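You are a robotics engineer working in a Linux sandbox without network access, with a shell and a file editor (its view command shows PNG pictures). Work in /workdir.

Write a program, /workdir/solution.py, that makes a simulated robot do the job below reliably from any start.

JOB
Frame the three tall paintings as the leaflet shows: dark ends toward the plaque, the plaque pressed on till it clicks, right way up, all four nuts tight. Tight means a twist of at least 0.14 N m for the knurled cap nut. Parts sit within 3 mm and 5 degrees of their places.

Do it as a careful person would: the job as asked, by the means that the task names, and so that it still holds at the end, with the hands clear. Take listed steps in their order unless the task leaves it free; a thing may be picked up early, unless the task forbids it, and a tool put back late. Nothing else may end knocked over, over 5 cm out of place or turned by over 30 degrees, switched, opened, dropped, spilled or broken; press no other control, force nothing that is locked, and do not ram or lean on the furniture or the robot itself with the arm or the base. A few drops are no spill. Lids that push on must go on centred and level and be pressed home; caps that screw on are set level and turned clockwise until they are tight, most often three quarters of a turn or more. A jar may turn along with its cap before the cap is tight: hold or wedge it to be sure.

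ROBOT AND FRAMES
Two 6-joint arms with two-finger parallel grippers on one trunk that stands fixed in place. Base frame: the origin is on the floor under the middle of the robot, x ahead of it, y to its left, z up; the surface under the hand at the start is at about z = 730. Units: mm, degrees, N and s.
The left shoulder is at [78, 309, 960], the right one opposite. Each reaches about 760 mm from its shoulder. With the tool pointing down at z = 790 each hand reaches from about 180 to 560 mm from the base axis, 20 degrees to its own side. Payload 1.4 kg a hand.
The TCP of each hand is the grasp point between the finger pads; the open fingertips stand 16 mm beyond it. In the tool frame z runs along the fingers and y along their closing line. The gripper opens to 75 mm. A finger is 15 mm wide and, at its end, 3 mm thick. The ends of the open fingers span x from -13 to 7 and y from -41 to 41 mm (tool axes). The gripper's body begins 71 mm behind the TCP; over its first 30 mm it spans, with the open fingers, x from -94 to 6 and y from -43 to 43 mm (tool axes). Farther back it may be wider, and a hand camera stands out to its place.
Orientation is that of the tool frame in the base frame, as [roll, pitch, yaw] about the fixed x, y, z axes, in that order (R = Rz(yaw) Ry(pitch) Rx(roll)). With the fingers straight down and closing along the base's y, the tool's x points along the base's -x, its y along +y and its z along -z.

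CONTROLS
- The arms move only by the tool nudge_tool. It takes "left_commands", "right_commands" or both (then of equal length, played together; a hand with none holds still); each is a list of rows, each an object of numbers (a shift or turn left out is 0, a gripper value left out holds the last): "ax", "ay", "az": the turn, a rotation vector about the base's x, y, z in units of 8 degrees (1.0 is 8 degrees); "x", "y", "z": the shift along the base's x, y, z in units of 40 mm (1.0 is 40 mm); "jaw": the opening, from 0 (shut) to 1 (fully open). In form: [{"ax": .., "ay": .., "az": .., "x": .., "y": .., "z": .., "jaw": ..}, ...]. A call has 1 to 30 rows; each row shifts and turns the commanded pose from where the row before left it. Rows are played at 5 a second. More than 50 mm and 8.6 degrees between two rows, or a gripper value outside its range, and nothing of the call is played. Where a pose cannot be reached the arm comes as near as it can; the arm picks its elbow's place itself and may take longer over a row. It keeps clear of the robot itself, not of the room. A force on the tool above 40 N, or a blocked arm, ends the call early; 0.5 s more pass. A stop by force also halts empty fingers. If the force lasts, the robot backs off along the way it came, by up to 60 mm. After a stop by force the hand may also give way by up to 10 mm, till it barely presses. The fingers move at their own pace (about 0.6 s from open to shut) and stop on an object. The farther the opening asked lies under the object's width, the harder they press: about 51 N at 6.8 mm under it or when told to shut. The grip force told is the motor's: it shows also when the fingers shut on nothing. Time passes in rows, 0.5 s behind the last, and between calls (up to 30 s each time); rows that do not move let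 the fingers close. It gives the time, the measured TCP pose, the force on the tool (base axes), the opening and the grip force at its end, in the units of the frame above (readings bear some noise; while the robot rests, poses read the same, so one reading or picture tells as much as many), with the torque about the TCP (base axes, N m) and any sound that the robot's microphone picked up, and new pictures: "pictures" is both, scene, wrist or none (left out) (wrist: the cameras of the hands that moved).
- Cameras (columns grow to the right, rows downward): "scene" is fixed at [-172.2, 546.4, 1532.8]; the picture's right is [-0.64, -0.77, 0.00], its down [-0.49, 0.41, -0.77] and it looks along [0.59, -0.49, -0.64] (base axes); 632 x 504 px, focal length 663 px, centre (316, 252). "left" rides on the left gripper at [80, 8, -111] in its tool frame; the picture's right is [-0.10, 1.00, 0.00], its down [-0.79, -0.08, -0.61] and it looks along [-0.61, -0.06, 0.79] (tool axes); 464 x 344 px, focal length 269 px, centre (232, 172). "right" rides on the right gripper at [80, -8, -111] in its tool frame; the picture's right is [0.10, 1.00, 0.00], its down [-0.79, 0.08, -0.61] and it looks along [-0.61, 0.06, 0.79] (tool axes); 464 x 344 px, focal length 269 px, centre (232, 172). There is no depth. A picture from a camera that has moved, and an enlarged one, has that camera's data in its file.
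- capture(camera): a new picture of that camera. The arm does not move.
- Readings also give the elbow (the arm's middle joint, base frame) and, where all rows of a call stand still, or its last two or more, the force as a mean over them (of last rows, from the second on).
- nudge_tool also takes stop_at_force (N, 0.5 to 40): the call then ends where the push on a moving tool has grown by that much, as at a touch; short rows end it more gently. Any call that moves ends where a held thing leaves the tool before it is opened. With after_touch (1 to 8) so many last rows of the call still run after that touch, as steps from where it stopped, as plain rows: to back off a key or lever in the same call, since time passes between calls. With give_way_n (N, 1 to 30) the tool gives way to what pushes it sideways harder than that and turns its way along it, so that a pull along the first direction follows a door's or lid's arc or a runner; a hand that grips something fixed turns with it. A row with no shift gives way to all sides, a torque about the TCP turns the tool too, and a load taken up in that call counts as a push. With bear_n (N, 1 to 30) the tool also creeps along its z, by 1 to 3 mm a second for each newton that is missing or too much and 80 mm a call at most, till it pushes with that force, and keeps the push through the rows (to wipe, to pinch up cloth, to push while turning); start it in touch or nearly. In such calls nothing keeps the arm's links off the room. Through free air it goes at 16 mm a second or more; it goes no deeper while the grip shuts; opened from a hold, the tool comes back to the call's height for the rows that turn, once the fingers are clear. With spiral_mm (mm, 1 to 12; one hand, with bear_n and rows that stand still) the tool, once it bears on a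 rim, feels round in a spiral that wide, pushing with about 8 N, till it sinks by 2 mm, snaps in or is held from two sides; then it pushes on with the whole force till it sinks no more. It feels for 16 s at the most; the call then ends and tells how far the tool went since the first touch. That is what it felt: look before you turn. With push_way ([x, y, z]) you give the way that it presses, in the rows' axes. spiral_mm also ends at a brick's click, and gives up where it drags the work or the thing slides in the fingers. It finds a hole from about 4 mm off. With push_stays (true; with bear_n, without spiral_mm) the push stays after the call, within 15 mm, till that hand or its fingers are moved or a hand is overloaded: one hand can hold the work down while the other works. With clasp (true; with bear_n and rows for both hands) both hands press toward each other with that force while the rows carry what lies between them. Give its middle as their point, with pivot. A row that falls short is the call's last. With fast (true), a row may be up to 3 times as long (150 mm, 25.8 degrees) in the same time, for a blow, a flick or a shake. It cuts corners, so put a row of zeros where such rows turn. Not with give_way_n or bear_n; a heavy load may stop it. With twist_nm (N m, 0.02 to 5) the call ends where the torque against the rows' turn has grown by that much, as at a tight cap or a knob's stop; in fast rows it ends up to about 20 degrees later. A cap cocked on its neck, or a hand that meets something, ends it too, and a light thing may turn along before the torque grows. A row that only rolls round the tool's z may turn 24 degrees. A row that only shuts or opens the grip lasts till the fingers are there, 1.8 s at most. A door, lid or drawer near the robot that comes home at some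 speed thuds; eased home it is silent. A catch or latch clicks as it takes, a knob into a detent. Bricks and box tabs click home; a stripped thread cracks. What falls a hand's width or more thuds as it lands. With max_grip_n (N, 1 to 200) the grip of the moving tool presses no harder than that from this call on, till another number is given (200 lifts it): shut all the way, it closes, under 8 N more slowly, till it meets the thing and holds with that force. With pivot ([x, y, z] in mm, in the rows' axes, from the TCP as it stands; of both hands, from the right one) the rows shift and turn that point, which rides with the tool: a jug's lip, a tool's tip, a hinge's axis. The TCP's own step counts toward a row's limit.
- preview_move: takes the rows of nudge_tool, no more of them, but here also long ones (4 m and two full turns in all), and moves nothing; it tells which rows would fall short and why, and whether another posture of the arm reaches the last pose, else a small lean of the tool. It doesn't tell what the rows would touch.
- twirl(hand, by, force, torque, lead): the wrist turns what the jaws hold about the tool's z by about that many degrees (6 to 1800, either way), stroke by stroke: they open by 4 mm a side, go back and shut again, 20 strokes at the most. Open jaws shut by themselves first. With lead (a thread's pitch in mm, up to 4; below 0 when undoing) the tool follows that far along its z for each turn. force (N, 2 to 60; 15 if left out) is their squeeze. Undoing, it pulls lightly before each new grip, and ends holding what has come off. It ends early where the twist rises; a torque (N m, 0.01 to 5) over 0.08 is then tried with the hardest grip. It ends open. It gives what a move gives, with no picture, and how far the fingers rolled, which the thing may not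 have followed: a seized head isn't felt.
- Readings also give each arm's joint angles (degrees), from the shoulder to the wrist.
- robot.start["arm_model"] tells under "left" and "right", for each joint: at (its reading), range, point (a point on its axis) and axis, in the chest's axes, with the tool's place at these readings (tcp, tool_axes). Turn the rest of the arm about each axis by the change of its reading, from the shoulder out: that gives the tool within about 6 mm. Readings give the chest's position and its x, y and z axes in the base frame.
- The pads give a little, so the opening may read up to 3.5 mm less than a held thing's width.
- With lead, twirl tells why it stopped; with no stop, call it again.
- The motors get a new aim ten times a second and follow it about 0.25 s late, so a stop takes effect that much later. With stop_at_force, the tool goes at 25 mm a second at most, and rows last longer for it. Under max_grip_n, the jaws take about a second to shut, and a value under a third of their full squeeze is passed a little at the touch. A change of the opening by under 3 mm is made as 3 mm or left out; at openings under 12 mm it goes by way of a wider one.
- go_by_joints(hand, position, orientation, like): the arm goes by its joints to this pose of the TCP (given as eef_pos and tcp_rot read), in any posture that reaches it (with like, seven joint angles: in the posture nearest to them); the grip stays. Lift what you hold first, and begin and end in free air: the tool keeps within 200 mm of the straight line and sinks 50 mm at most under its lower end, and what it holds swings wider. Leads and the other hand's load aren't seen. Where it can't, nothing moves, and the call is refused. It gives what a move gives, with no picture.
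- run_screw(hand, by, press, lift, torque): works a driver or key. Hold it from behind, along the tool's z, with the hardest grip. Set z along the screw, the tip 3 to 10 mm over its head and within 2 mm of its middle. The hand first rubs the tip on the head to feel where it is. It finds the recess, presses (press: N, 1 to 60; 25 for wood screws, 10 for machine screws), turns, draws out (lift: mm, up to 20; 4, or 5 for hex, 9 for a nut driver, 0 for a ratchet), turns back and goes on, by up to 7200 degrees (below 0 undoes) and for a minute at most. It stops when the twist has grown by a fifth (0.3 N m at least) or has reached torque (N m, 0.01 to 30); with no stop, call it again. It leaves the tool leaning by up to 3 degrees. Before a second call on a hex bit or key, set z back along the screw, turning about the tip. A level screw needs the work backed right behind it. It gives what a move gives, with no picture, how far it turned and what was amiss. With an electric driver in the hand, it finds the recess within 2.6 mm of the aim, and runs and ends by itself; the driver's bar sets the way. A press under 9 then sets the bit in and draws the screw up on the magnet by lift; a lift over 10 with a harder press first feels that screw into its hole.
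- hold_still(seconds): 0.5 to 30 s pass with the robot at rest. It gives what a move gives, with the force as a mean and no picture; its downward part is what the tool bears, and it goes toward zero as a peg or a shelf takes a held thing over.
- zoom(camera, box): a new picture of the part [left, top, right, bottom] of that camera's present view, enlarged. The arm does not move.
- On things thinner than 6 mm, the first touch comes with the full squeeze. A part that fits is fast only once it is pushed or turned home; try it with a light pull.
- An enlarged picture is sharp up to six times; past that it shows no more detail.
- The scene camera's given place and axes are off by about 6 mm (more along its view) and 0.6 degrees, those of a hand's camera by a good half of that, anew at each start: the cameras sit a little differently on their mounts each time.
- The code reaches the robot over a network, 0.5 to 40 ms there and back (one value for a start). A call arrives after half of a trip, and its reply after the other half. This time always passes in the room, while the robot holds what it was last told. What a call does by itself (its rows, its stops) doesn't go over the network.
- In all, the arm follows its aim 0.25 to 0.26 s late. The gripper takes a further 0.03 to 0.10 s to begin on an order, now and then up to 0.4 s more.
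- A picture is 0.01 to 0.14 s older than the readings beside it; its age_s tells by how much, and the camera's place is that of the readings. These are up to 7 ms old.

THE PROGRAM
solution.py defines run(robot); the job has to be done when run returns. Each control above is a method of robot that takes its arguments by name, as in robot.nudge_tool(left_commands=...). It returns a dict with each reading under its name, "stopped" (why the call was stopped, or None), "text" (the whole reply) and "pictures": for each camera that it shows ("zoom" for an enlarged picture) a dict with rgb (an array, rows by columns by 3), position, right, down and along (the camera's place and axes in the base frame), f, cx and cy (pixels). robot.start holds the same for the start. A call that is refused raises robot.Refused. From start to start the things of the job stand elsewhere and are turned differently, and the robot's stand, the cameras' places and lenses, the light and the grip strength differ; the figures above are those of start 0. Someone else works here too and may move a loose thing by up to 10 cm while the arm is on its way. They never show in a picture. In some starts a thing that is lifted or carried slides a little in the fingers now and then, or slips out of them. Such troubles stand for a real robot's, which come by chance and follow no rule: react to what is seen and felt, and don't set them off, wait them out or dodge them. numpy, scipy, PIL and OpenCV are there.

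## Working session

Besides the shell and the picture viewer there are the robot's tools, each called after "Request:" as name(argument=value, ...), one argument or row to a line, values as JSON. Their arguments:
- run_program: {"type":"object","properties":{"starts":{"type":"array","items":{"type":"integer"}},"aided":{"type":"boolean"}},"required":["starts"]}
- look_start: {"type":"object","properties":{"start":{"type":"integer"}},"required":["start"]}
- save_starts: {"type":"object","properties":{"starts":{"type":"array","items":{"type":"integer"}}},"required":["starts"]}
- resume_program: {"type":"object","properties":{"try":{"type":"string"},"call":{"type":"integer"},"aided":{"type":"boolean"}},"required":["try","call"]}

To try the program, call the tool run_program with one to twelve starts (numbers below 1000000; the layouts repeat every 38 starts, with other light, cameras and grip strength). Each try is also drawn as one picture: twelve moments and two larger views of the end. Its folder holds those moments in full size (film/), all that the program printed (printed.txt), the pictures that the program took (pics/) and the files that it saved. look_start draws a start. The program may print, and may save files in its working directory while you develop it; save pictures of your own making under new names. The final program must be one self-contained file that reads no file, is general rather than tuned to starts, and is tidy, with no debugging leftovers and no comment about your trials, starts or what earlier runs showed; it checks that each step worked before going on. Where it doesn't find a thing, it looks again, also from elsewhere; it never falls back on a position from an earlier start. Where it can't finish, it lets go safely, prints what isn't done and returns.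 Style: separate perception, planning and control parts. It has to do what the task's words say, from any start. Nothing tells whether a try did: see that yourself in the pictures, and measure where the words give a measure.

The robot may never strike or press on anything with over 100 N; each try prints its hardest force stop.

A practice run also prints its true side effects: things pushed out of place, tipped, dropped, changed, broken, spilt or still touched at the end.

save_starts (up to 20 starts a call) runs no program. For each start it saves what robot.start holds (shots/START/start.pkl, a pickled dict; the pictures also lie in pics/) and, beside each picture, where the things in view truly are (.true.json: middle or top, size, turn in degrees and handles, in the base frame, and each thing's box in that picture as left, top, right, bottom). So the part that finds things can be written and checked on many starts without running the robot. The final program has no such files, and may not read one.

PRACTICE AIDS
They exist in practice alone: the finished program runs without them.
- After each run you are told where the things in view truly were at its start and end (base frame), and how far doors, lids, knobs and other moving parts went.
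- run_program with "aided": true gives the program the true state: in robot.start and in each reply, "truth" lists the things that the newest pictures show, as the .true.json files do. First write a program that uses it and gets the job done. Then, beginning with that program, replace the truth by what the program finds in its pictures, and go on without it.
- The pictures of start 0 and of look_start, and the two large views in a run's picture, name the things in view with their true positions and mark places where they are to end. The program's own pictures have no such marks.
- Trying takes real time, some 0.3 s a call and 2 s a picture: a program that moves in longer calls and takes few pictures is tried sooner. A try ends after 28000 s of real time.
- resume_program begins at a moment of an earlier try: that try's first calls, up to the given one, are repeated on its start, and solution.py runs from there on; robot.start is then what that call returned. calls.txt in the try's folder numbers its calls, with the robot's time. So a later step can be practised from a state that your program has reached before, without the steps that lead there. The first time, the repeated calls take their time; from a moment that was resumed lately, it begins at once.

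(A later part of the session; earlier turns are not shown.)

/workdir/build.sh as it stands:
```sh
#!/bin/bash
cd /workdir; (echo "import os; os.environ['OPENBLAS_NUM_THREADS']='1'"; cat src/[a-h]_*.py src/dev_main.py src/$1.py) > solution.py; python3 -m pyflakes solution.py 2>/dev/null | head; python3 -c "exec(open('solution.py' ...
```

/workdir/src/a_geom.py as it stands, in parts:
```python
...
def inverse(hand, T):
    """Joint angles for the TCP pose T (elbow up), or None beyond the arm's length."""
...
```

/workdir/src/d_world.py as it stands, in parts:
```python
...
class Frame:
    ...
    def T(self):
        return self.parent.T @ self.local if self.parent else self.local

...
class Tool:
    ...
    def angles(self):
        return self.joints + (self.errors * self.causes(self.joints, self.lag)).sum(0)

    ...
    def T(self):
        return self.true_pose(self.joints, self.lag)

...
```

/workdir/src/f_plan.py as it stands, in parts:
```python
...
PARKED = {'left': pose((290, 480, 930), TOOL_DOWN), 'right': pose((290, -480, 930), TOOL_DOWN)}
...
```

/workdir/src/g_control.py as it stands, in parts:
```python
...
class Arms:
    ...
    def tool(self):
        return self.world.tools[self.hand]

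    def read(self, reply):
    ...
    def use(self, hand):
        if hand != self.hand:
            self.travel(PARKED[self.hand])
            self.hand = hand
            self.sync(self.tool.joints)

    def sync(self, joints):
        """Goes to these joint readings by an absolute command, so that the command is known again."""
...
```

```bash
cd /workdir && cat src/h_*.py
```

```text
# ======================================================================
# Looking about: where to point the cameras, and what to conclude
# ======================================================================

# Points on the right half of the table that the survey looks at, with the hand's yaw and lean; the left half mirrors them.
SURVEY = [(330, -430, -20, -15), (520, -430, -10, 0), (520, -220, 5, 0), (330, -220, 10, -15), (350, -20, 30, -10),
          (500, 0, 30, 0), (440, 0, 85, -20), (450, -130, 85, -20), (460, -260, 85, -20), (460, -380, 80, -20),
          (440, -490, 70, -20)]


class Lookout:
    def __init__(self, world, arms):
        self.world, self.arms = world, arms

    def survey(self, shift=0):
        views = []
        for hand in sorted(BASES, key=lambda hand: hand != self.arms.hand):
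            side = 1 if hand == 'right' else -1
            self.arms.use(hand)
            for x, y, yaw, lean in SURVEY:
                T = vantage(self.world, hand, np.array([x + shift, y * side, TABLE_Z + 15]), yaw * side, lean, 290)
                if T is not None:
                    self.arms.travel(T, opening=FULL_OPENING)
                    views.append(self.arms.look())
        return views

    def take_stock(self):
        """Finds the board, the parts and what stands around them. Returns whether there is a board to work on."""
        world, views = self.world, []
        for shift in (0, 50, -40):
            views += self.survey(shift)
            for hand in BASES:
                world.fit_mount([view for view in views if view.hand == hand])
            if world.things or calibrate_on_board(world, views):
                for _ in range(2):
                    lacking = Counter(slot.kind for slot in SLOTS) - Counter(thing.kind for thing in world.things)
                    find_parts(world, views, lacking.elements())
                if find_fixtures(world, views):
                    return True
        return False

    def look_at(self, point, distance, turn=0):
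        """A view of a point, with the working hand if that is near enough, else with the other; or None."""
        def remoteness(hand):
            return np.linalg.norm(point[:2] - BASES[hand][:2]) - 150 * (hand == self.arms.hand)

        for hand in sorted(BASES, key=remoteness):
            x, y, _ = point - BASES[hand]
            T = vantage(self.world, hand, point, np.degrees(np.arctan2(y, x)) + turn, 0, distance)
            if T is not None:
                self.arms.use(hand)
                self.arms.travel(T, opening=FULL_OPENING)
                return self.arms.look()
        return None

    def watch(self, *things, view=None):
        """Observes these things, the board and what is near the hand in one picture. Returns their matches."""
        world, view = self.world, view or self.arms.look()
        shown = [thing for thing in world.things if thing in things or thing is world.board
                 or np.linalg.norm(thing.middle - self.arms.tool.T[:3, 3]) < 150]
        for thing in shown:
            world.loosen(thing, thing.slack() * 0.04 ** 2)
        matches = dict(zip(shown, world.absorb([view], shown, restless=True)))
        return [matches[thing] for thing in things]

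    def examine(self, thing):
        """Looks from close by how a loose part lies. Returns whether it is there."""
        world, views, matches = self.world, [], []
        for turn in (0, 60, -60):
            view = self.look_at(thing.middle, 170 + thing.shape.size[0] / 3, turn)
            if view is None:
                continue
            matches += self.watch(thing, view=view)
            views.append(self.arms.close_up(view, thing.middle, 2.5) if thing.shape.size[0] < 70 else view)
            if len(views) > (thing.kind == 'nut'):
                break
        views = [world.aim(view) for view in views]
        known = fit_edges(views, thing.shape, thing.T, thing.doubt((0.5,) * 6), world.bodies(thing))
        ground = lowest(thing.kind, thing.T) - TABLE_Z
        fit = identify(views, thing.kind, (*thing.middle[:2], yaw_of(thing.T)), world.bodies(thing), ground)
        note('examine', thing.kind, thing.middle, tilt_of(thing.T), *matches, known.match, fit.match, tilt_of(fit.T), fit.T[:3, 3])
        if fit.match > known.match + 0.04:
            world.put(thing, None, fit.T, FOUND_SPREAD.get(family(thing.kind), USUAL_SPREAD))
            world.absorb(views, [thing])
        if max(known.match, fit.match) < LEAST_MATCH.get(thing.kind, 0.45):
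            return False
        if thing.kind == 'plaque' and upright(thing):
            reads = reading_way(views[0], thing.T)
            note('reads', reads)
            if abs(reads) < 0.3:
                raise Setback("the plaque's title can't be read")
            world.put(thing, None, thing.T @ flat_pose(0, 0, 0, 180 * (reads < 0)), (1, 1, 1, 0.5, 0.5, 1))
        return True

    def search(self, kind, near=None):
        """Looks for a loose part around a point, then everywhere. Returns whether it was found."""
        world, count = self.world, len(self.world.things)
        for wide in (False, True) if near is not None else (True,):
            if wide:
                views, area = self.survey(np.random.uniform(-40, 50)), True
            else:
                spots = [(0, 0, 0), (-70, 0, 0), (0, 90, 50), (70, 0, 0), (0, -90, -50)]
                views = [self.look_at(np.array([near[0] + x, near[1] + y, TABLE_Z + 15]), 270, turn) for x, y, turn in spots]
                views, area = [view for view in views if view], np.hypot(MAP_X - near[0], MAP_Y - near[1]) < 190
            for ground in (TRAY_TOP / 2, PAINTING_TOP):
                find_parts(world, views, [kind], area, ground)
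                if len(world.things) > count:
                    note('found', kind, world.things[-1].middle, tilt_of(world.things[-1].T), wide, ground)
                    return True
        return False

    def seated(self, thing, place):
        """Looks whether a part sits in its place on the board."""
        world, matches = self.world, []
        world.put(thing, world.board, place, (0.8, 0.8, 0.7, 0.5, 0.4, 0.5))
        matches += self.watch(thing)
        for turn in (50, -50):
            view = self.look_at(thing.middle, 190 + thing.shape.size[0] / 3, turn)
            matches += self.watch(thing, view=view) if view else []
            off = np.linalg.norm(apply(thing.local, thing.shape.corners()) - apply(place, thing.shape.corners()), axis=1).max()
            note('seated?', *matches, off, offset(world, thing, place))
            if (matches[-1] or 0) > LEAST_MATCH.get(thing.kind, 0.45) + 0.1 and off < 3.5:
                return True
        return False


# ======================================================================
# Handling: taking, setting down and fitting the parts
# ======================================================================


class Fitter:
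    def __init__(self, world, arms, lookout):
        self.world, self.arms, self.lookout = world, arms, lookout
        self.held, self.grasp, self.origin = None, None, None

    def follow(self, thing, planned):
        """Looks at a thing that the hand is about to take; it must still be where the plan had it."""
        match, = self.lookout.watch(thing)
        note('follow', match, step_between(planned, thing.T))
        if (match or 0) < LEAST_MATCH.get(thing.kind, 0.45) or np.linalg.norm(thing.T[:3, 3] - planned[:3, 3]) > 8:
            raise Setback(f'the {thing.kind} is no longer where it was')

    def close_on(self, thing, grasp, lift):
        arms, planned = self.arms, thing.T

        def above(height):
            return raised(levelled(thing.T) @ grasp.local, height)

        arms.use(grasp.hand)
        arms.travel(above(lift), opening=grasp.opening)
        self.follow(thing, planned)
        arms.glide(above(21))
        gap, along = (grasp.opening - grasp.width) / 2, 1.5 if thing.kind == 'nut' else 3
        for height, tolerances in ((16, (4, gap / 3, 3)), (0, (along, max(gap / 2, 1.5), 1.5))):
            self.follow(thing, planned)
            arms.servo(above(height), pad_gauge(above(height), tolerances))
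        self.follow(thing, planned)
        if arms.miss(above(0), pad_gauge(above(0), (along + 3, gap + 1, 4))) > 1:
            raise Setback(f"the fingers didn't get around the {thing.kind}")
        arms.grip(0)
        note('grip', arms.opening - grasp.width)
        if not -4.5 < arms.opening - grasp.width < 2.5:
            arms.grip(grasp.opening)
            raise Setback(f'the fingers missed the {thing.kind}')

    def pick(self, thing, grasp):
        arms, lift, nominal = self.arms, carry_lift(thing.kind, thing.T), inv(grasp.local)
        self.close_on(thing, grasp, lift)
        self.held, self.grasp, self.origin = thing, grasp, thing.T
        step = step_between(nominal, inv(arms.tool.T) @ thing.T) * (1, 0, 1, 0, 1, 0)
        self.world.put(thing, arms.tool, moved(nominal, step), (0.7, 0.25, 0.7, 0.5, 1.0, 0.4), PAD)
        arms.withdraw(lift)
        self.check_hold('lifted')

    def check_hold(self, tag):
        """Looks at the held part, which may have slid in the fingers or out of them."""
        thing = self.held
        if self.arms.opening < self.grasp.width - 6:
            raise Setback(f'the {thing.kind} slipped out of the fingers')
        match, board = self.lookout.watch(thing, self.world.board)
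        if (match or 0) < LEAST_MATCH.get(thing.kind, 0.45):
            self.world.loosen(thing, thing.slack() * 6)
            match, board = self.lookout.watch(thing, self.world.board)
        note(tag, match, board, offset(self.world, thing, self.place) if tag != 'lifted' and tag != 'rest' else '',
             step_between(inv(self.grasp.local) @ inv(PAD @ inv(PAD)), thing.local)[[0, 2, 4, 5]])
        if (match or 0) < LEAST_MATCH.get(thing.kind, 0.45):
            raise Setback(f"the {thing.kind} doesn't sit well in the fingers")
        return board

    def carry(self, goal):
        self.arms.travel(raised(goal, carry_lift(self.held.kind, goal)) @ inv(self.held.local), self.held)

    def release(self):
        """Opens the fingers as far as there is room and takes the hand away, sideways first if one finger lies low."""
        arms, thing, T = self.arms, self.held, self.arms.tool.T
        arms.grip(Scene(self.world, thing).best_opening(T, self.grasp.width)[1])
        self.world.put(thing, None, fallen(thing.kind, thing.T), FOUND_SPREAD.get(family(thing.kind), USUAL_SPREAD))
        self.held = None
        if abs(T[2, 1]) > 0.4:
            arms.glide(shifted(T, -35 * unit(T[:3, 2] * (1, 1, 0))), pace=3)
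        arms.withdraw(carry_lift(thing.kind, thing.T))

    def set_down(self, goal):
        arms, thing = self.arms, self.held
        self.carry(goal)
        self.lookout.watch(thing)
        arms.glide(raised(goal, 9) @ inv(thing.local))
        T = raised(goal, 3) @ inv(thing.local)
        arms.servo(T, pad_gauge(T, (4, 4, 2)), 2)
        arms.press(lowest(thing.kind, thing.T) - lowest(thing.kind, goal) + 1.5, 0, thing.T)
        note('set down', step_between(goal, thing.T))
        self.release()

    def let_go(self):
        """After a setback: lifts the hand, and puts what it still holds in a free place or back where it came from."""
        arms, thing = self.arms, self.held
        if thing and arms.opening < 5:
            T, self.held = thing.T, None
            self.world.put(thing, None, flat_pose(*T[:2, 3], TABLE_Z + TRAY_TOP / 2, yaw_of(T)), USUAL_SPREAD)
        height = apply(arms.tool.T, finger_points(FULL_OPENING))[:, 2].min() - TABLE_Z - 15 * bool(self.held)
        if height < CARRY_HEIGHT - 5:
            arms.withdraw(max(CARRY_HEIGHT - height, 20))
        if self.held:
            grasp = self.grasp._replace(local=inv(thing.local))
            leg = plan_rest(self.world, thing, [grasp])
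            self.set_down(leg.goal if leg else self.origin)

    def slide_board(self, leg):
        arms, board = self.arms, self.world.board
        self.close_on(board, leg.grasp, 50)
        held = inv(arms.tool.T) @ board.T
        try:
            for _ in range(2):
                arms.glide(leg.goal @ inv(held), pace=8)
        finally:
            arms.grip(FULL_OPENING)
            T = arms.tool.T @ held
            self.world.put(board, None, flat_pose(*T[:2, 3], TABLE_Z, yaw_of(T)), (3, 3, 0.15, 0.05, 0.05, 3))
        arms.withdraw(55)

    def engage(self, slot, place, aim):
        """Holds the part just over what it goes onto, off by aim, and lowers it. Returns whether it went on."""
        world, arms, thing = self.world, self.arms, self.held
        entry, half = slot.entry - place[2, 3], thing.shape.size[0] / 2 - 9
        tolerances = (0.6, 0.6, 2.2, 1.5, min(1.5, 70 / (half + 1)), min(5, 32 / (half + 1)))
        slant = arms.slant(world.board.T @ raised(place, entry))
        for looks in range(4):
            goal = shifted(world.board.T @ place @ aim, (*4 * slant, entry + 4))
            T = goal @ inv(thing.local)
            measure = gauge(T, goal, tolerances, slant)
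            if looks and arms.miss(T, measure) < 1.3:
                break
            arms.servo(T, measure, 4)
            self.check_hold('align')
        for shake in (False, True):
            arms.press(1 if shake else offset(world, thing, place)[2] - entry + 2.5, 2 + shake, thing.T, shake)
            self.feel_pivot('land')
            if top_end(world, thing, place) < entry - 2.5:
                return True
        return False

    def feel_pivot(self, tag):
        """Looks at the held part after a push, which may have tipped it in the fingers."""
        self.world.loosen(self.held, self.held.doubt((0.2, 0, 0.2, 0, 1, 0), PAD))
        self.check_hold(tag)

    def lower(self, place):
        """Follows pegs or studs down. Returns whether both ends of the part came along."""
        world, arms, thing = self.world, self.arms, self.held
        while (height := offset(world, thing, place)[2]) > 3.5:
            arms.glide(raised(world.board.T @ place, max(height - 13, 0)) @ inv(thing.local), pace=5)
            if offset(world, thing, place)[2] > max(height - 9, 2.5):
                arms.press(2, 3, thing.T, shake=True)
            self.feel_pivot('sink')
            if top_end(world, thing, place) > max(height - 2.5, 4):
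                return False
        return True

    def press_home(self):
        """Presses the plaque ever harder until it clicks. Returns whether it did."""
        for force in (10, 15, 19, 23, 27, 32):
            if self.arms.snaps:
                break
            self.arms.press(0.5, force, self.held.T)
        return self.arms.snaps > 0

    def fit(self, slot, goal):
        """Puts the held part into its slot and lets go. Returns its place on the board."""
        world, arms, thing = self.world, self.arms, self.held
        place = self.place = min(alike(slot.kind, slot.local), key=lambda T: np.linalg.norm(step_between(world.board.T @ T, goal)[3:]))
        self.carry(world.board.T @ place)
        if (self.check_hold('over') or 0) < 0.45:
            raise Setback('the board is no longer where it was')
        arms.snaps = 0
        for x, y, swing in AIMS:
            goal = world.board.T @ place
            if not Scene(world, thing).best_leg([self.grasp._replace(cost=0, local=inv(thing.local))], [goal]):
                raise Setback(f'the {thing.kind} has slid too far in the fingers')
            if abs(top_end(world, thing, place) - slot.entry + place[2, 3] - 3) > 9:
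                arms.glide(raised(goal, slot.entry - place[2, 3] + 11) @ inv(thing.local))
                self.check_hold('near')
            aim = flat_pose(x, y, 0, np.degrees(swing / max(thing.shape.size[0] / 2, 30)))
            if slot.kind == 'nut':
                return self.nut_trial(slot, place, aim)
            if self.engage(slot, place, aim) and self.lower(place) and (slot.kind != 'plaque' or self.press_home()):
                if slot.kind != 'plaque':
                    arms.press(1, 2, thing.T)
                self.release()
                return place
            note('RETRY')
        raise Setback(f"the {thing.kind} won't go on")


# ======================================================================
# The job
# ======================================================================

# Where a part is aimed at each attempt, in mm: along it, across it, and the swing of its ends.
AIMS = [(0, 0, 0), (0, 0, 0), (0.5, 0.4, 0.5), (-0.5, -0.4, -0.5), (0.5, -0.4, 0.5), (-0.5, 0.4, -0.5), (0, 0.8, 0), (0, -0.8, 0)]


class Job:
    def __init__(self, robot):
        self.world = World()
        self.arms = Arms(robot, self.world)
        self.lookout = Lookout(self.world, self.arms)
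        self.fitter = Fitter(self.world, self.arms, self.lookout)

    def persist(self, step, *arguments, tries=8):
        """Repeats a step, which returns whether it is through, and recovers from setbacks. Returns whether it got through."""
        for _ in range(tries):
            try:
                self.fitter.let_go()
                if step(*arguments):
                    return True
            except Setback as setback:
                note('SETBACK', setback)
                print('Trying again:', setback)
        return False

    def confirmed(self, thing):
        """Whether a loose part lies where it is known to be; if not, it is searched for."""
        if self.lookout.examine(thing):
            return True
        self.world.things.remove(thing)
        self.lookout.search(thing.kind, thing.middle)
        return False

    def bring_board_near(self):
        """One step towards a board within easy reach: a part out of its way, or the slide itself."""
        world = self.world
        goal = working_pose(world)
        step = step_between(world.board.T, goal)
        note('board', world.board.T[:3, 3], yaw_of(world.board.T), step)
        if np.linalg.norm(step[:2]) < 18:
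            return True
        way = board_hull(world.board.T, goal)
        for thing in world.loose_parts():
            if Scene.gap([(shape, inv(T)) for shape, T in way], apply(thing.T, thing.shape.points) * (1, 1, 0) + EZ * (TABLE_Z + 5)) < 5:
                if self.confirmed(thing):
                    leg = plan_rest(world, thing, Scene(world, thing).usable(grasps(thing.kind, thing.T), thing.T), keep_out=way)
                    if leg is None:
                        raise Setback(f"the {thing.kind} can't be taken out of the board's way")
                    self.fitter.pick(thing, leg.grasp)
                    self.fitter.set_down(leg.goal)
                    self.confirmed(thing)
                return False
        leg = plan_slide(world, goal)
        if leg is None:
            raise Setback("the board's pegs are out of reach")
        self.fitter.slide_board(leg)
        note('slid', *self.lookout.watch(world.board))
        return False

    def fill(self, slot):
        """One leg of a part's way into the slot. Returns whether it sits there now."""
        world, goal = self.world, self.world.board.T @ slot.local
        parts = [thing for thing in world.loose_parts() if thing.kind == slot.kind]
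        if not parts:
            self.lookout.search(slot.kind)
            return False
        for thing in sorted(parts, key=lambda thing: np.linalg.norm(thing.middle - goal[:3, 3])):
            if not self.confirmed(thing):
                return False
            leg, final = plan_leg(world, thing, slot)
            if leg:
                break
        else:
            raise Setback(f'no {slot.kind} can be taken')
        note('=====', slot.kind, leg.grasp.hand, final, leg.cost, leg.grasp.opening, round(np.degrees(np.arcsin(leg.grasp.local[2, 0]))))
        self.fitter.pick(thing, leg.grasp)
        if not final:
            self.fitter.set_down(leg.goal)
            return False
        place = self.fitter.fit(slot, leg.goal)
        if self.lookout.seated(thing, place):
            if slot.kind.endswith('painting'):
                world.things.remove(min((t for t in world.things if t.kind == 'cleat'), key=lambda t: np.linalg.norm(t.middle - thing.middle)))
            return True
        world.put(thing, None, thing.T, USUAL_SPREAD)
        raise Setback(f"the {slot.kind} doesn't sit right")
```

```bash
cd /workdir && ./build.sh exp13
```

```text
(no output)
```

Request:
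run_program(
  starts=[12,34,5,3,8],
)

```text
start 12: the program ran to its end; ended at 2 s after 1 calls; force stops 0; side effects: none; picture: runs/019_start12/film.png
truly, at the start (base frame, mm): frame back board middle [449.0, -76.0, 752.0], turned -86.0 degrees; mounting cleat middle [352.0, -268.0, 745.0], turned -90.0 degrees; tall orange painting middle [500.0, -360.0, 746.0], turned -90.0 degrees; mounting cleat middle [352.0, -334.0, 745.0], turned -90.0 degrees; tall pink painting middle [500.0, -442.0, 746.0], turned -90.0 degrees; mounting cleat middle [352.0, -400.0, 745.0], turned -90.0 degrees; tall blue painting middle [500.0, -278.0, 746.0], turned -90.0 degrees; long frame rail middle [440.0, 317.0, 750.0], turned -3.0 degrees; short frame rail middle [434.0, 222.0, 750.0], turned -3.0 degrees; long frame rail middle [437.0, 269.0, 750.0], turned -3.0 degrees; short frame rail middle [432.0, 174.0, 750.0], turned -3.0 degrees; title plaque middle [352.0, -458.0, 745.0], turned 0.0 degrees; knurled cap nut middle [264.0, 120.0, 738.0], turned -90.0 degrees; knurled cap nut middle [394.0, 130.0, 746.0], turned -66.0 degrees; knurled cap nut middle [466.0, 82.0, 746.0], turned 172.0 degrees; knurled cap nut middle [509.0, 112.0, 746.0], turned -93.0 degrees
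truly, at the end (base frame, mm): frame back board middle [449.0, -76.0, 752.0], turned -86.0 degrees; mounting cleat middle [352.0, -268.0, 745.0], turned -90.0 degrees; tall orange painting middle [500.0, -360.0, 746.0], turned -90.0 degrees; mounting cleat middle [352.0, -334.0, 745.0], turned -90.0 degrees; tall pink painting middle [500.0, -442.0, 746.0], turned -90.0 degrees; mounting cleat middle [352.0, -400.0, 745.0], turned -90.0 degrees; tall blue painting middle [500.0, -278.0, 746.0], turned -90.0 degrees; long frame rail middle [440.0, 317.0, 750.0], turned -3.0 degrees; short frame rail middle [434.0, 222.0, 750.0], turned -3.0 degrees; long frame rail middle [437.0, 269.0, 750.0], turned -3.0 degrees; short frame rail middle [432.0, 174.0, 750.0], turned -3.0 degrees; title plaque middle [352.0, -458.0, 745.0], turned 0.0 degrees; knurled cap nut middle [264.0, 120.0, 738.0], turned -90.0 degrees; knurled cap nut middle [394.0, 130.0, 746.0], turned -66.0 degrees; knurled cap nut middle [466.0, 82.0, 746.0], turned 172.0 degrees; knurled cap nut middle [509.0, 112.0, 746.0], turned -93.0 degrees

start 34: the program ran to its end; ended at 2 s after 1 calls; force stops 0; side effects: none; picture: runs/019_start34/film.png
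truly, at the start (base frame, mm): frame back board middle [571.0, -79.0, 752.0], turned -87.0 degrees; mounting cleat middle [450.0, -267.0, 745.0], turned -88.0 degrees; tall orange painting middle [601.0, -355.0, 746.0], turned -88.0 degrees; mounting cleat middle [452.0, -333.0, 745.0], turned -88.0 degrees; tall pink painting middle [603.0, -437.0, 746.0], turned -88.0 degrees; mounting cleat middle [454.0, -399.0, 745.0], turned -88.0 degrees; tall blue painting middle [599.0, -273.0, 746.0], turned -88.0 degrees; long frame rail middle [558.0, 368.0, 739.0], turned -4.0 degrees; short frame rail middle [530.0, 215.0, 750.0], turned 0.0 degrees; long frame rail middle [530.0, 263.0, 750.0], turned 0.0 degrees; short frame rail middle [530.0, 167.0, 750.0], turned 0.0 degrees; title plaque middle [455.0, -457.0, 745.0], turned 2.0 degrees; knurled cap nut middle [399.0, 101.0, 746.0], turned 14.0 degrees; knurled cap nut middle [505.0, 87.0, 746.0], turned -105.0 degrees; knurled cap nut middle [543.0, 78.0, 746.0], turned 163.0 degrees; knurled cap nut middle [611.0, 110.0, 746.0], turned -90.0 degrees
truly, at the end (base frame, mm): frame back board middle [571.0, -79.0, 752.0], turned -87.0 degrees; mounting cleat middle [450.0, -267.0, 745.0], turned -88.0 degrees; tall orange painting middle [601.0, -355.0, 746.0], turned -88.0 degrees; mounting cleat middle [452.0, -333.0, 745.0], turned -88.0 degrees; tall pink painting middle [603.0, -437.0, 746.0], turned -88.0 degrees; mounting cleat middle [454.0, -399.0, 745.0], turned -88.0 degrees; tall blue painting middle [599.0, -273.0, 746.0], turned -88.0 degrees; long frame rail middle [558.0, 368.0, 739.0], turned -4.0 degrees; short frame rail middle [530.0, 215.0, 750.0], turned 0.0 degrees; long frame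 rail middle [530.0, 263.0, 750.0], turned 0.0 degrees; short frame rail middle [530.0, 167.0, 750.0], turned 0.0 degrees; title plaque middle [455.0, -457.0, 745.0], turned 2.0 degrees; knurled cap nut middle [399.0, 101.0, 746.0], turned 14.0 degrees; knurled cap nut middle [505.0, 87.0, 746.0], turned -105.0 degrees; knurled cap nut middle [543.0, 78.0, 746.0], turned 163.0 degrees; knurled cap nut middle [611.0, 110.0, 746.0], turned -90.0 degrees

start 5: the program ran to its end; ended at 1 s after 1 calls; force stops 0; side effects: none; picture: runs/019_start5/film.png
truly, at the start (base frame, mm): frame back board middle [536.0, -42.0, 752.0], turned -93.0 degrees; mounting cleat middle [452.0, -218.0, 745.0], turned -90.0 degrees; tall orange painting middle [600.0, -310.0, 746.0], turned -90.0 degrees; mounting cleat middle [452.0, -284.0, 745.0], turned -90.0 degrees; tall pink painting middle [600.0, -392.0, 746.0], turned -90.0 degrees; mounting cleat middle [452.0, -350.0, 745.0], turned -90.0 degrees; tall blue painting middle [600.0, -228.0, 746.0], turned -90.0 degrees; long frame rail middle [546.0, 347.0, 750.0], turned -1.0 degrees; short frame rail middle [560.0, 290.0, 750.0], turned 4.0 degrees; long frame rail middle [367.0, 233.0, 742.0], turned 94.0 degrees; short frame rail middle [543.0, 203.0, 750.0], turned -1.0 degrees; title plaque middle [452.0, -408.0, 745.0], turned 0.0 degrees; knurled cap nut middle [420.0, 234.0, 746.0], turned 105.0 degrees; knurled cap nut middle [498.0, 161.0, 746.0], turned -154.0 degrees; knurled cap nut middle [568.0, 155.0, 746.0], turned 30.0 degrees; knurled cap nut middle [623.0, 144.0, 746.0], turned -91.0 degrees
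truly, at the end (base frame, mm): frame back board middle [536.0, -42.0, 752.0], turned -93.0 degrees; mounting cleat middle [452.0, -218.0, 745.0], turned -90.0 degrees; tall orange painting middle [600.0, -310.0, 746.0], turned -90.0 degrees; mounting cleat middle [452.0, -284.0, 745.0], turned -90.0 degrees; tall pink painting middle [600.0, -392.0, 746.0], turned -90.0 degrees; mounting cleat middle [452.0, -350.0, 745.0], turned -90.0 degrees; tall blue painting middle [600.0, -228.0, 746.0], turned -90.0 degrees; long frame rail middle [546.0, 347.0, 750.0], turned -1.0 degrees; short frame rail middle [560.0, 290.0, 750.0], turned 4.0 degrees; long frame rail middle [367.0, 233.0, 742.0], turned 94.0 degrees; short frame rail middle [543.0, 203.0, 750.0], turned -1.0 degrees; title plaque middle [452.0, -408.0, 745.0], turned 0.0 degrees; knurled cap nut middle [420.0, 234.0, 746.0], turned 105.0 degrees; knurled cap nut middle [498.0, 161.0, 746.0], turned -154.0 degrees; knurled cap nut middle [568.0, 155.0, 746.0], turned 30.0 degrees; knurled cap nut middle [623.0, 144.0, 746.0], turned -91.0 degrees

start 3: the program ran to its end; ended at 2 s after 1 calls; force stops 0; side effects: none; picture: runs/019_start3/film.png
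truly, at the start (base frame, mm): frame back board middle [373.0, -89.0, 752.0], turned -87.0 degrees; mounting cleat middle [302.0, -268.0, 745.0], turned -90.0 degrees; tall orange painting middle [450.0, -360.0, 746.0], turned -90.0 degrees; mounting cleat middle [302.0, -334.0, 745.0], turned -90.0 degrees; tall pink painting middle [450.0, -442.0, 746.0], turned -90.0 degrees; mounting cleat middle [302.0, -400.0, 745.0], turned -90.0 degrees; tall blue painting middle [450.0, -278.0, 746.0], turned -90.0 degrees; long frame rail middle [409.0, 319.0, 750.0], turned -2.0 degrees; short frame rail middle [374.0, 232.0, 750.0], turned -1.0 degrees; long frame rail middle [375.0, 280.0, 750.0], turned -1.0 degrees; short frame rail middle [454.0, 169.0, 750.0], turned 3.0 degrees; title plaque middle [320.0, -475.0, 745.0], turned 16.0 degrees; knurled cap nut middle [260.0, 148.0, 746.0], turned -34.0 degrees; knurled cap nut middle [330.0, 111.0, 746.0], turned 56.0 degrees; knurled cap nut middle [400.0, 127.0, 746.0], turned -91.0 degrees; knurled cap nut middle [454.0, 126.0, 746.0], turned -91.0 degrees
truly, at the end (base frame, mm): frame back board middle [373.0, -89.0, 752.0], turned -87.0 degrees; mounting cleat middle [302.0, -268.0, 745.0], turned -90.0 degrees; tall orange painting middle [450.0, -360.0, 746.0], turned -90.0 degrees; mounting cleat middle [302.0, -334.0, 745.0], turned -90.0 degrees; tall pink painting middle [450.0, -442.0, 746.0], turned -90.0 degrees; mounting cleat middle [302.0, -400.0, 745.0], turned -90.0 degrees; tall blue painting middle [450.0, -278.0, 746.0], turned -90.0 degrees; long frame rail middle [409.0, 319.0, 750.0], turned -2.0 degrees; short frame rail middle [374.0, 232.0, 750.0], turned -1.0 degrees; long frame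 rail middle [375.0, 280.0, 750.0], turned -1.0 degrees; short frame rail middle [454.0, 169.0, 750.0], turned 3.0 degrees; title plaque middle [320.0, -475.0, 745.0], turned 16.0 degrees; knurled cap nut middle [260.0, 148.0, 746.0], turned -34.0 degrees; knurled cap nut middle [330.0, 111.0, 746.0], turned 56.0 degrees; knurled cap nut middle [400.0, 127.0, 746.0], turned -91.0 degrees; knurled cap nut middle [454.0, 126.0, 746.0], turned -91.0 degrees

start 8: the program ran to its end; ended at 1 s after 1 calls; force stops 0; side effects: none; picture: runs/019_start8/film.png
truly, at the start (base frame, mm): frame back board middle [423.0, -17.0, 752.0], turned -93.0 degrees; mounting cleat middle [352.0, -218.0, 745.0], turned -90.0 degrees; tall orange painting middle [500.0, -310.0, 746.0], turned -90.0 degrees; mounting cleat middle [352.0, -284.0, 745.0], turned -90.0 degrees; tall pink painting middle [500.0, -416.0, 746.0], turned 21.0 degrees; mounting cleat middle [352.0, -350.0, 745.0], turned -90.0 degrees; tall blue painting middle [500.0, -228.0, 746.0], turned -90.0 degrees; long frame rail middle [430.0, 361.0, 750.0], turned 0.0 degrees; short frame rail middle [430.0, 265.0, 750.0], turned 0.0 degrees; long frame rail middle [389.0, 318.0, 750.0], turned 180.0 degrees; short frame rail middle [430.0, 217.0, 750.0], turned 0.0 degrees; title plaque middle [352.0, -408.0, 745.0], turned 0.0 degrees; knurled cap nut middle [275.0, 265.0, 738.0], turned -44.0 degrees; knurled cap nut middle [421.0, 168.0, 746.0], turned 44.0 degrees; knurled cap nut middle [457.0, 160.0, 746.0], turned -90.0 degrees; knurled cap nut middle [498.0, 135.0, 746.0], turned 179.0 degrees
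truly, at the end (base frame, mm): frame back board middle [423.0, -17.0, 752.0], turned -93.0 degrees; mounting cleat middle [352.0, -218.0, 745.0], turned -90.0 degrees; tall orange painting middle [500.0, -310.0, 746.0], turned -90.0 degrees; mounting cleat middle [352.0, -284.0, 745.0], turned -90.0 degrees; tall pink painting middle [500.0, -416.0, 746.0], turned 21.0 degrees; mounting cleat middle [352.0, -350.0, 745.0], turned -90.0 degrees; tall blue painting middle [500.0, -228.0, 746.0], turned -90.0 degrees; long frame rail middle [430.0, 361.0, 750.0], turned 0.0 degrees; short frame rail middle [430.0, 265.0, 750.0], turned 0.0 degrees; long frame rail middle [389.0, 318.0, 750.0], turned 180.0 degrees; short frame rail middle [430.0, 217.0, 750.0], turned 0.0 degrees; title plaque middle [352.0, -408.0, 745.0], turned 0.0 degrees; knurled cap nut middle [275.0, 265.0, 738.0], turned -44.0 degrees; knurled cap nut middle [421.0, 168.0, 746.0], turned 44.0 degrees; knurled cap nut middle [457.0, 160.0, 746.0], turned -90.0 degrees; knurled cap nut middle [498.0, 135.0, 746.0], turned 179.0 degrees
```

```bash
cd /workdir && cat runs/019_start12/notes.txt; cat an33.py | head -60
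```

```text
[1] Traceback (most recent call last):
  File "solution.py", line 1972, in run
    JOB=job=Job(REC); job.arms.park_both(); note('stock',job.lookout.take_stock(),len(job.world.things)); checkpoint(job,'stock')
                      ~~~~~~~~~~~~~~~~~~^^
  File "solution.py", line 1342, in park_both
    self.sync(inverse(self.hand, PARKED[self.hand]))
    ~~~~~~~~~^^^^^^^^^^^^^^^^^^^^^^^^^^^^^^^^^^^^^^^
  File "solution.py", line 1355, in sync
    self.read(self.robot.go_by_joints(hand=self.hand, position=T[:3, 3].tolist(), orientation=angles.tolist()))
    ~~~~~~~~~^^^^^^^^^^^^^^^^^^^^^^^^^^^^^^^^^^^^^^^^^^^^^^^^^^^^^^^^^^^^^^^^^^^^^^^^^^^^^^^^^^^^^^^^^^^^^^^^^^
  File "solution.py", line 1338, in read
    self.tool.lag = self.command - self.tool.joints
                    ~~~~~~~~~~~~~^~~~~~~~~~~~~~~~~~
TypeError: unsupported operand type(s) for -: 'NoneType' and 'float'

from devp import *
import types,sys
np.set_printoptions(precision=2,suppress=True,linewidth=200)
src=''.join(open(f'runs/018_start12/solution.py').read())
G={};exec(src,G)
L=pickle.load(open('runs/018_start12/log.pkl','rb'))
class Stop(Exception):pass
class Fake:
    Refused=RuntimeError
    def __init__(s,n,end):s.n=n;s.end=end;s.start=L[n][2]
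    def __getattr__(s,name):
        def f(**kw):
            s.n+=1
            if s.n>s.end:raise Stop
            assert L[s.n][0]==name,(s.n,name,L[s.n][0])
            r=dict(L[s.n][2]);r['pictures']={c:{**p,'rgb':cv2.imdecode(np.frombuffer(p['png'],np.uint8),1)} for c,p in r['pictures'].items()};return r
        return f
G['REC']=Fake(377,403);G['note']=lambda *a:None
job=G['restore']('runs/018_start12/ck_377.pkl');W=job.world
views=[];look=job.arms.look
job.arms.look=lambda h:(views.append(look(h)),views[-1])[1]
try:job.fit(G['SLOTS'][8])
except (Stop,AssertionError) as e:print('stop',e,G['REC'].n)
v=views[-1];b=W.board
ims=[]
for sp in (0,1):
    if sp:W.loosen(b,(2,2,0,0,0,.7))
    T0=b.T;print(W.absorb([v],[b]),step_between(T0,b.T));v.T=W.cameras[v.hand].T
    im=cv2.resize((255*(v.rgb[...,::-1]/255)**.6).astype(np.uint8),None,fx=2.5,fy=2.5,interpolation=cv2.INTER_CUBIC)
    for t in W.things:
        if t is b or t.parent is W.tools[v.hand]:
            for u in G['visible_edges'](v,t.shape,t.T,W.bodies(t))[0]:cv2.circle(im,tuple(((u+.5)*2.5-.5).round().astype(int)),1,(0,255,0) if t is b else (0,255,255),-1)
    ims.append(im[:,300:1160])
mont(ims,2,'v/a.png')
```

```bash
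cd /workdir && python3 - <<'E'
import re
p='src/g_control.py';s=open(p).read()
s=s.replace("""            self.sync(inverse(self.hand, PARKED[self.hand]))
""","""            self.command = inverse(self.hand, PARKED[self.hand])
            self.sync(self.command)
""")
s=s.replace("""            self.read(self.robot.go_by_joints(hand=self.hand, position=T[:3, 3].tolist(), orientation=angles.tolist()))
""","""            self.robot.go_by_joints(hand=self.hand, position=T[:3, 3].tolist(), orientation=angles.tolist())
""")
s=s.replace("""            self.hand = hand
            self.sync(self.tool.joints)""","""            self.hand = hand
            self.command = self.tool.joints
            self.sync(self.command)""")
open(p,'w').write(s)
E
./build.sh exp13
```

```text
(no output)
```

Request:
run_program(
  starts=[12],
)

```text
start 12: the program ran to its end; ended at 1256 s after 973 calls; force stops 0; side effects: none; picture: runs/020_start12/film.png
truly, at the start (base frame, mm): frame back board middle [449.0, -76.0, 752.0], turned -86.0 degrees; mounting cleat middle [352.0, -268.0, 745.0], turned -90.0 degrees; tall orange painting middle [500.0, -360.0, 746.0], turned -90.0 degrees; mounting cleat middle [352.0, -334.0, 745.0], turned -90.0 degrees; tall pink painting middle [500.0, -442.0, 746.0], turned -90.0 degrees; mounting cleat middle [352.0, -400.0, 745.0], turned -90.0 degrees; tall blue painting middle [500.0, -278.0, 746.0], turned -90.0 degrees; long frame rail middle [440.0, 317.0, 750.0], turned -3.0 degrees; short frame rail middle [434.0, 222.0, 750.0], turned -3.0 degrees; long frame rail middle [437.0, 269.0, 750.0], turned -3.0 degrees; short frame rail middle [432.0, 174.0, 750.0], turned -3.0 degrees; title plaque middle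 [352.0, -458.0, 745.0], turned 0.0 degrees; knurled cap nut middle [264.0, 120.0, 738.0], turned -90.0 degrees; knurled cap nut middle [394.0, 130.0, 746.0], turned -66.0 degrees; knurled cap nut middle [466.0, 82.0, 746.0], turned 172.0 degrees; knurled cap nut middle [509.0, 112.0, 746.0], turned -93.0 degrees
truly, at the end (base frame, mm): frame back board middle [397.0, -63.0, 752.0], turned -86.0 degrees; tall orange painting middle [402.0, 1.0, 755.0], turned -87.0 degrees; tall pink painting middle [406.0, -63.0, 755.0], turned -86.0 degrees; tall blue painting middle [411.0, -126.0, 755.0], turned -85.0 degrees; long frame rail middle [306.0, -70.0, 753.0], turned -86.0 degrees; short frame rail middle [389.0, 47.0, 753.0], turned 4.0 degrees; long frame rail middle [487.0, -56.0, 753.0], turned -86.0 degrees; short frame rail middle [404.0, -172.0, 753.0], turned 4.0 degrees; title plaque middle [331.0, -68.0, 748.0], turned -86.0 degrees; knurled cap nut middle [264.0, 120.0, 738.0], turned -90.0 degrees; knurled cap nut middle [394.0, 130.0, 746.0], turned -66.0 degrees; knurled cap nut middle [466.0, 82.0, 746.0], turned 172.0 degrees; knurled cap nut middle [509.0, 112.0, 746.0], turned -93.0 degrees; frame rail board middle [434.0, 212.0, 734.0], turned -93.0 degrees; frame leaflet middle [715.0, -118.0, 863.0], turned -89.0 degrees; yellow t-shirt middle [718.0, 394.0, 761.0], its own corners (two of the hem, then the upper outer ends) [[707.0, 426.0, 739.0], [700.0, 400.0, 731.0], [632.0, 336.0, 731.0], [818.0, 421.0, 732.0]], the middle of its top edge [735.0, 350.0, 732.0], 21% lying open
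Trying again: the plaque is no longer where it was
Trying again: the nut is no longer where it was
Trying again: the nut is no longer where it was
Trying again: the nut is no longer where it was
Trying again: the nut is no longer where it was
Trying again: the nut is no longer where it was
```

```bash
cd /workdir && grep -v steer runs/020_start12/notes.txt | grep -v -E '^\[[0-9]+\] (follow|grip)' | cut -c1-150 | awk 'NR<=12 || /=====|CHECK|RETRY|SETBACK|jumped|seated|!!|examine/' | cut -c1-130
```

```text
[97] stock True 16
[97] CHECKPOINT stock t 102.2 cpu 21.2
[97] board [450.41 -72.35 730.03] -85.16 [-65.41  11.42  -0.03   0.02  -0.     0.  ]
[124] slid 0.77
[124] board [397.94 -60.35 730.  ] -84.97 [-12.94  -0.59  -0.    -0.01  -0.     0.  ]
[124] CHECKPOINT slid t 160.7 cpu 22.0
[128] examine cleat [ 356.71 -266.16  743.56] 0.39 0.84 0.85 0.85 0.73 [ 356.78 -266.83  735.99]
[128] ===== cleat right True 0.73 50.0 -8
[144] lifted 0.84 0.85  [ 0.47 -0.77 -0.91  0.12]
[148] over 0.85 0.76 [ 0.16 -2.01 51.99  0.29  0.2  -0.05] [ 0.57 -0.86 -0.83  0.13]
[150] near 0.83 0.74 [ 1.17  0.8  22.29  0.28  0.11 -0.21] [ 0.62 -0.91 -0.81  0.13]
[155] align 0.82 0.76 [ 1.14  2.13 12.78  0.6   0.46  0.07] [ 0.65 -0.95 -0.8   0.13]
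[174] seated? 0.85 0.78 0.37 [ 0.19  0.21 -0.02  0.18 -0.09 -0.09]
[174] CHECKPOINT cleat t 219.6 cpu 24.13
[178] examine cleat [ 357.84 -332.89  743.42] 0.64 0.83 0.83 0.83 0.35 [ 357.33 -332.68  736.59]
[178] ===== cleat right True 0.73 50.0 -8
[225] seated? 0.89 0.79 0.33 [-0.16 -0.09  0.1   0.23 -0.07 -0.01]
[225] CHECKPOINT cleat t 280.8 cpu 26.07
[229] examine cleat [ 358.69 -399.26  743.72] 0.98 0.77 0.78 0.77 0.63 [ 358.54 -399.    737.07]
[229] ===== cleat right True 0.73 50.0 0
[272] seated? 0.92 0.8 0.59 [-0.32 -0.2   0.23  0.25 -0.1  -0.02]
[272] CHECKPOINT cleat t 337.4 cpu 27.77
[276] examine orange painting [ 507.63 -356.35  744.6 ] 0.72 0.72 0.73 0.73 0.16 [ 507.04 -356.78  736.83]
[276] ===== orange painting right True 0.59 64.0 -8
[315] seated? 0.74 0.77 1.0 [-0.44 -0.57 -0.45  0.29  0.03 -0.01]
[315] CHECKPOINT orange painting t 390.5 cpu 29.67
[319] examine pink painting [ 508.83 -439.62  744.63] 1.06 0.65 0.66 0.66 0.99 [ 509.87 -439.58  736.34]
[319] ===== pink painting right True 0.57 64.0 -8
[359] seated? 0.73 0.75 1.02 [-0.69 -0.2  -0.48  0.36  0.11  0.06]
[359] CHECKPOINT pink painting t 446.0 cpu 31.28
[363] examine blue painting [ 505.76 -274.1   744.81] 0.23 0.64 0.64 0.66 0.32 [ 505.98 -274.17  737.02]
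[363] ===== blue painting right True 0.57 64.0 -8
[408] seated? 0.63 0.67 1.01 [-0.62 -0.03 -0.53  0.41  0.09  0.03]
[408] CHECKPOINT blue painting t 505.1 cpu 33.04
[413] !! zoom None ['2.49 times; it has an f, cx and cy of its own']
[413] examine plaque [ 360.21 -457.73  743.2 ] 0.88 0.57 0.6 0.61 0.67 [ 362.53 -458.32  733.97]
[413] ===== plaque right True 2.29 74.0 0
[417] SETBACK the plaque is no longer where it was
[422] !! zoom None ['2.49 times; it has an f, cx and cy of its own']
[422] examine plaque [ 360.21 -457.73  743.2 ] 0.88 0.04 0.02 0.03 0.17 [ 363.19 -454.71  737.6 ]
[447] !! zoom None ['2.49 times; it has an f, cx and cy of its own']
[447] examine plaque [ 339.16 -406.44  742.51] 0.59 0.63 0.61 0.65 1.42 [ 341.15 -406.9   732.99]
[447] ===== plaque right True 1.46 74.0 0
[481] RETRY
[490] RETRY
[499] RETRY
[506] RETRY
[512] RETRY
[525] RETRY
[537] !! nudge_tool None ['heard: snap']
[547] seated? 0.79 0.8 0.35 [ 0.04 -0.02 -0.25  0.02  0.09 -0.27]
[547] CHECKPOINT plaque t 685.6 cpu 39.18
[556] examine long rail [433.83 273.15 750.15] 0.51 0.72 0.71 0.73 1.11 [434.68 272.64 735.36]
[556] ===== long rail left True 1.0 32.0 -8
[617] seated? 0.81 0.9 0.81 [ 0.39 -0.23  0.36 -0.17  0.05  0.12]
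[617] CHECKPOINT long rail t 774.6 cpu 41.9
[621] examine long rail [435.63 321.99 750.18] 0.27 0.82 0.82 0.82 0.2 [435.42 321.74 738.38]
[621] ===== long rail left True 0.47 32.0 -8
[666] seated? 0.81 0.68 0.57 [ 0.39  0.01  0.12  0.32  0.07 -0.1 ]
[666] CHECKPOINT long rail t 833.2 cpu 44.08
[670] examine short rail [429.89 176.71 749.57] 0.28 0.84 0.84 0.86 1.26 [432.12 176.81 735.21]
[670] ===== short rail left True 3.28 32.0 -32
[694]    jumped plaque 0.68 0.9 [-0.69  1.13 -0.48 -0.16 -0.01 -0.4 ]
[739] seated? 0.7 0.9 0.62 [-0.27 -0.06  0.24 -0.05  0.09 -0.24]
[739] CHECKPOINT short rail t 930.0 cpu 47.8
[748] examine short rail [432.02 225.45 749.73] 0.69 0.77 0.76 0.78 1.69 [434.15 224.63 735.32]
[748] ===== short rail left True 0.63 32.0 -8
[787] RETRY
[818]    jumped orange painting 0.67 0.79 [ 0.16 -0.49  0.91 -2.69 -0.21 -0.71]
[818] seated? 0.71 0.72 1.12 [-0.58 -0.45  0.51  0.23  0.07  0.1 ]
[818] CHECKPOINT short rail t 1020.5 cpu 51.86
[823] !! zoom None ['2.49 times; it has an f, cx and cy of its own']
[828] !! zoom None ['2.49 times; it has an f, cx and cy of its own']
[828] examine nut [465.86  85.33 746.  ] 1.45 0.59 0.53 0.49 0.5 3.65 [465.61  85.54 737.76]
[828] ===== nut right True 3.63 27.0 -24
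[845] SETBACK the nut is no longer where it was
[858] !! zoom None ['2.49 times; it has an f, cx and cy of its own']
[863] !! zoom None ['2.49 times; it has an f, cx and cy of its own']
[863] examine nut [466.06  85.39 745.87] 1.37 0.55 0.54 0.5 0.47 3.83 [465.27  85.31 738.2 ]
[863] ===== nut right True 3.81 29.0 -24
[879] SETBACK the nut is no longer where it was
[892] !! zoom None ['2.49 times; it has an f, cx and cy of its own']
[897] !! zoom None ['2.49 times; it has an f, cx and cy of its own']
[897] examine nut [466.11  85.61 745.82] 1.38 0.54 0.59 0.47 0.51 2.59 [465.05  85.8  738.95]
[897] ===== nut right True 3.72 29.0 -24
[912] SETBACK the nut is no longer where it was
[925] !! zoom None ['2.51 times; it has an f, cx and cy of its own']
[930] !! zoom None ['2.49 times; it has an f, cx and cy of its own']
[930] examine nut [465.98  85.64 745.81] 1.34 0.57 0.54 0.56 0.56 2.39 [465.58  85.68 737.79]
[930] ===== nut right True 3.82 29.0 -24
[941] SETBACK the nut is no longer where it was
[954] !! zoom None ['2.49 times; it has an f, cx and cy of its own']
[959] !! zoom None ['2.49 times; it has an f, cx and cy of its own']
[959] examine nut [466.02  85.71 745.77] 1.35 0.57 0.49 0.53 0.53 2.98 [465.32  85.6  738.31]
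[959] ===== nut right True 3.62 29.0 -24
[973] SETBACK the nut is no longer where it was
```

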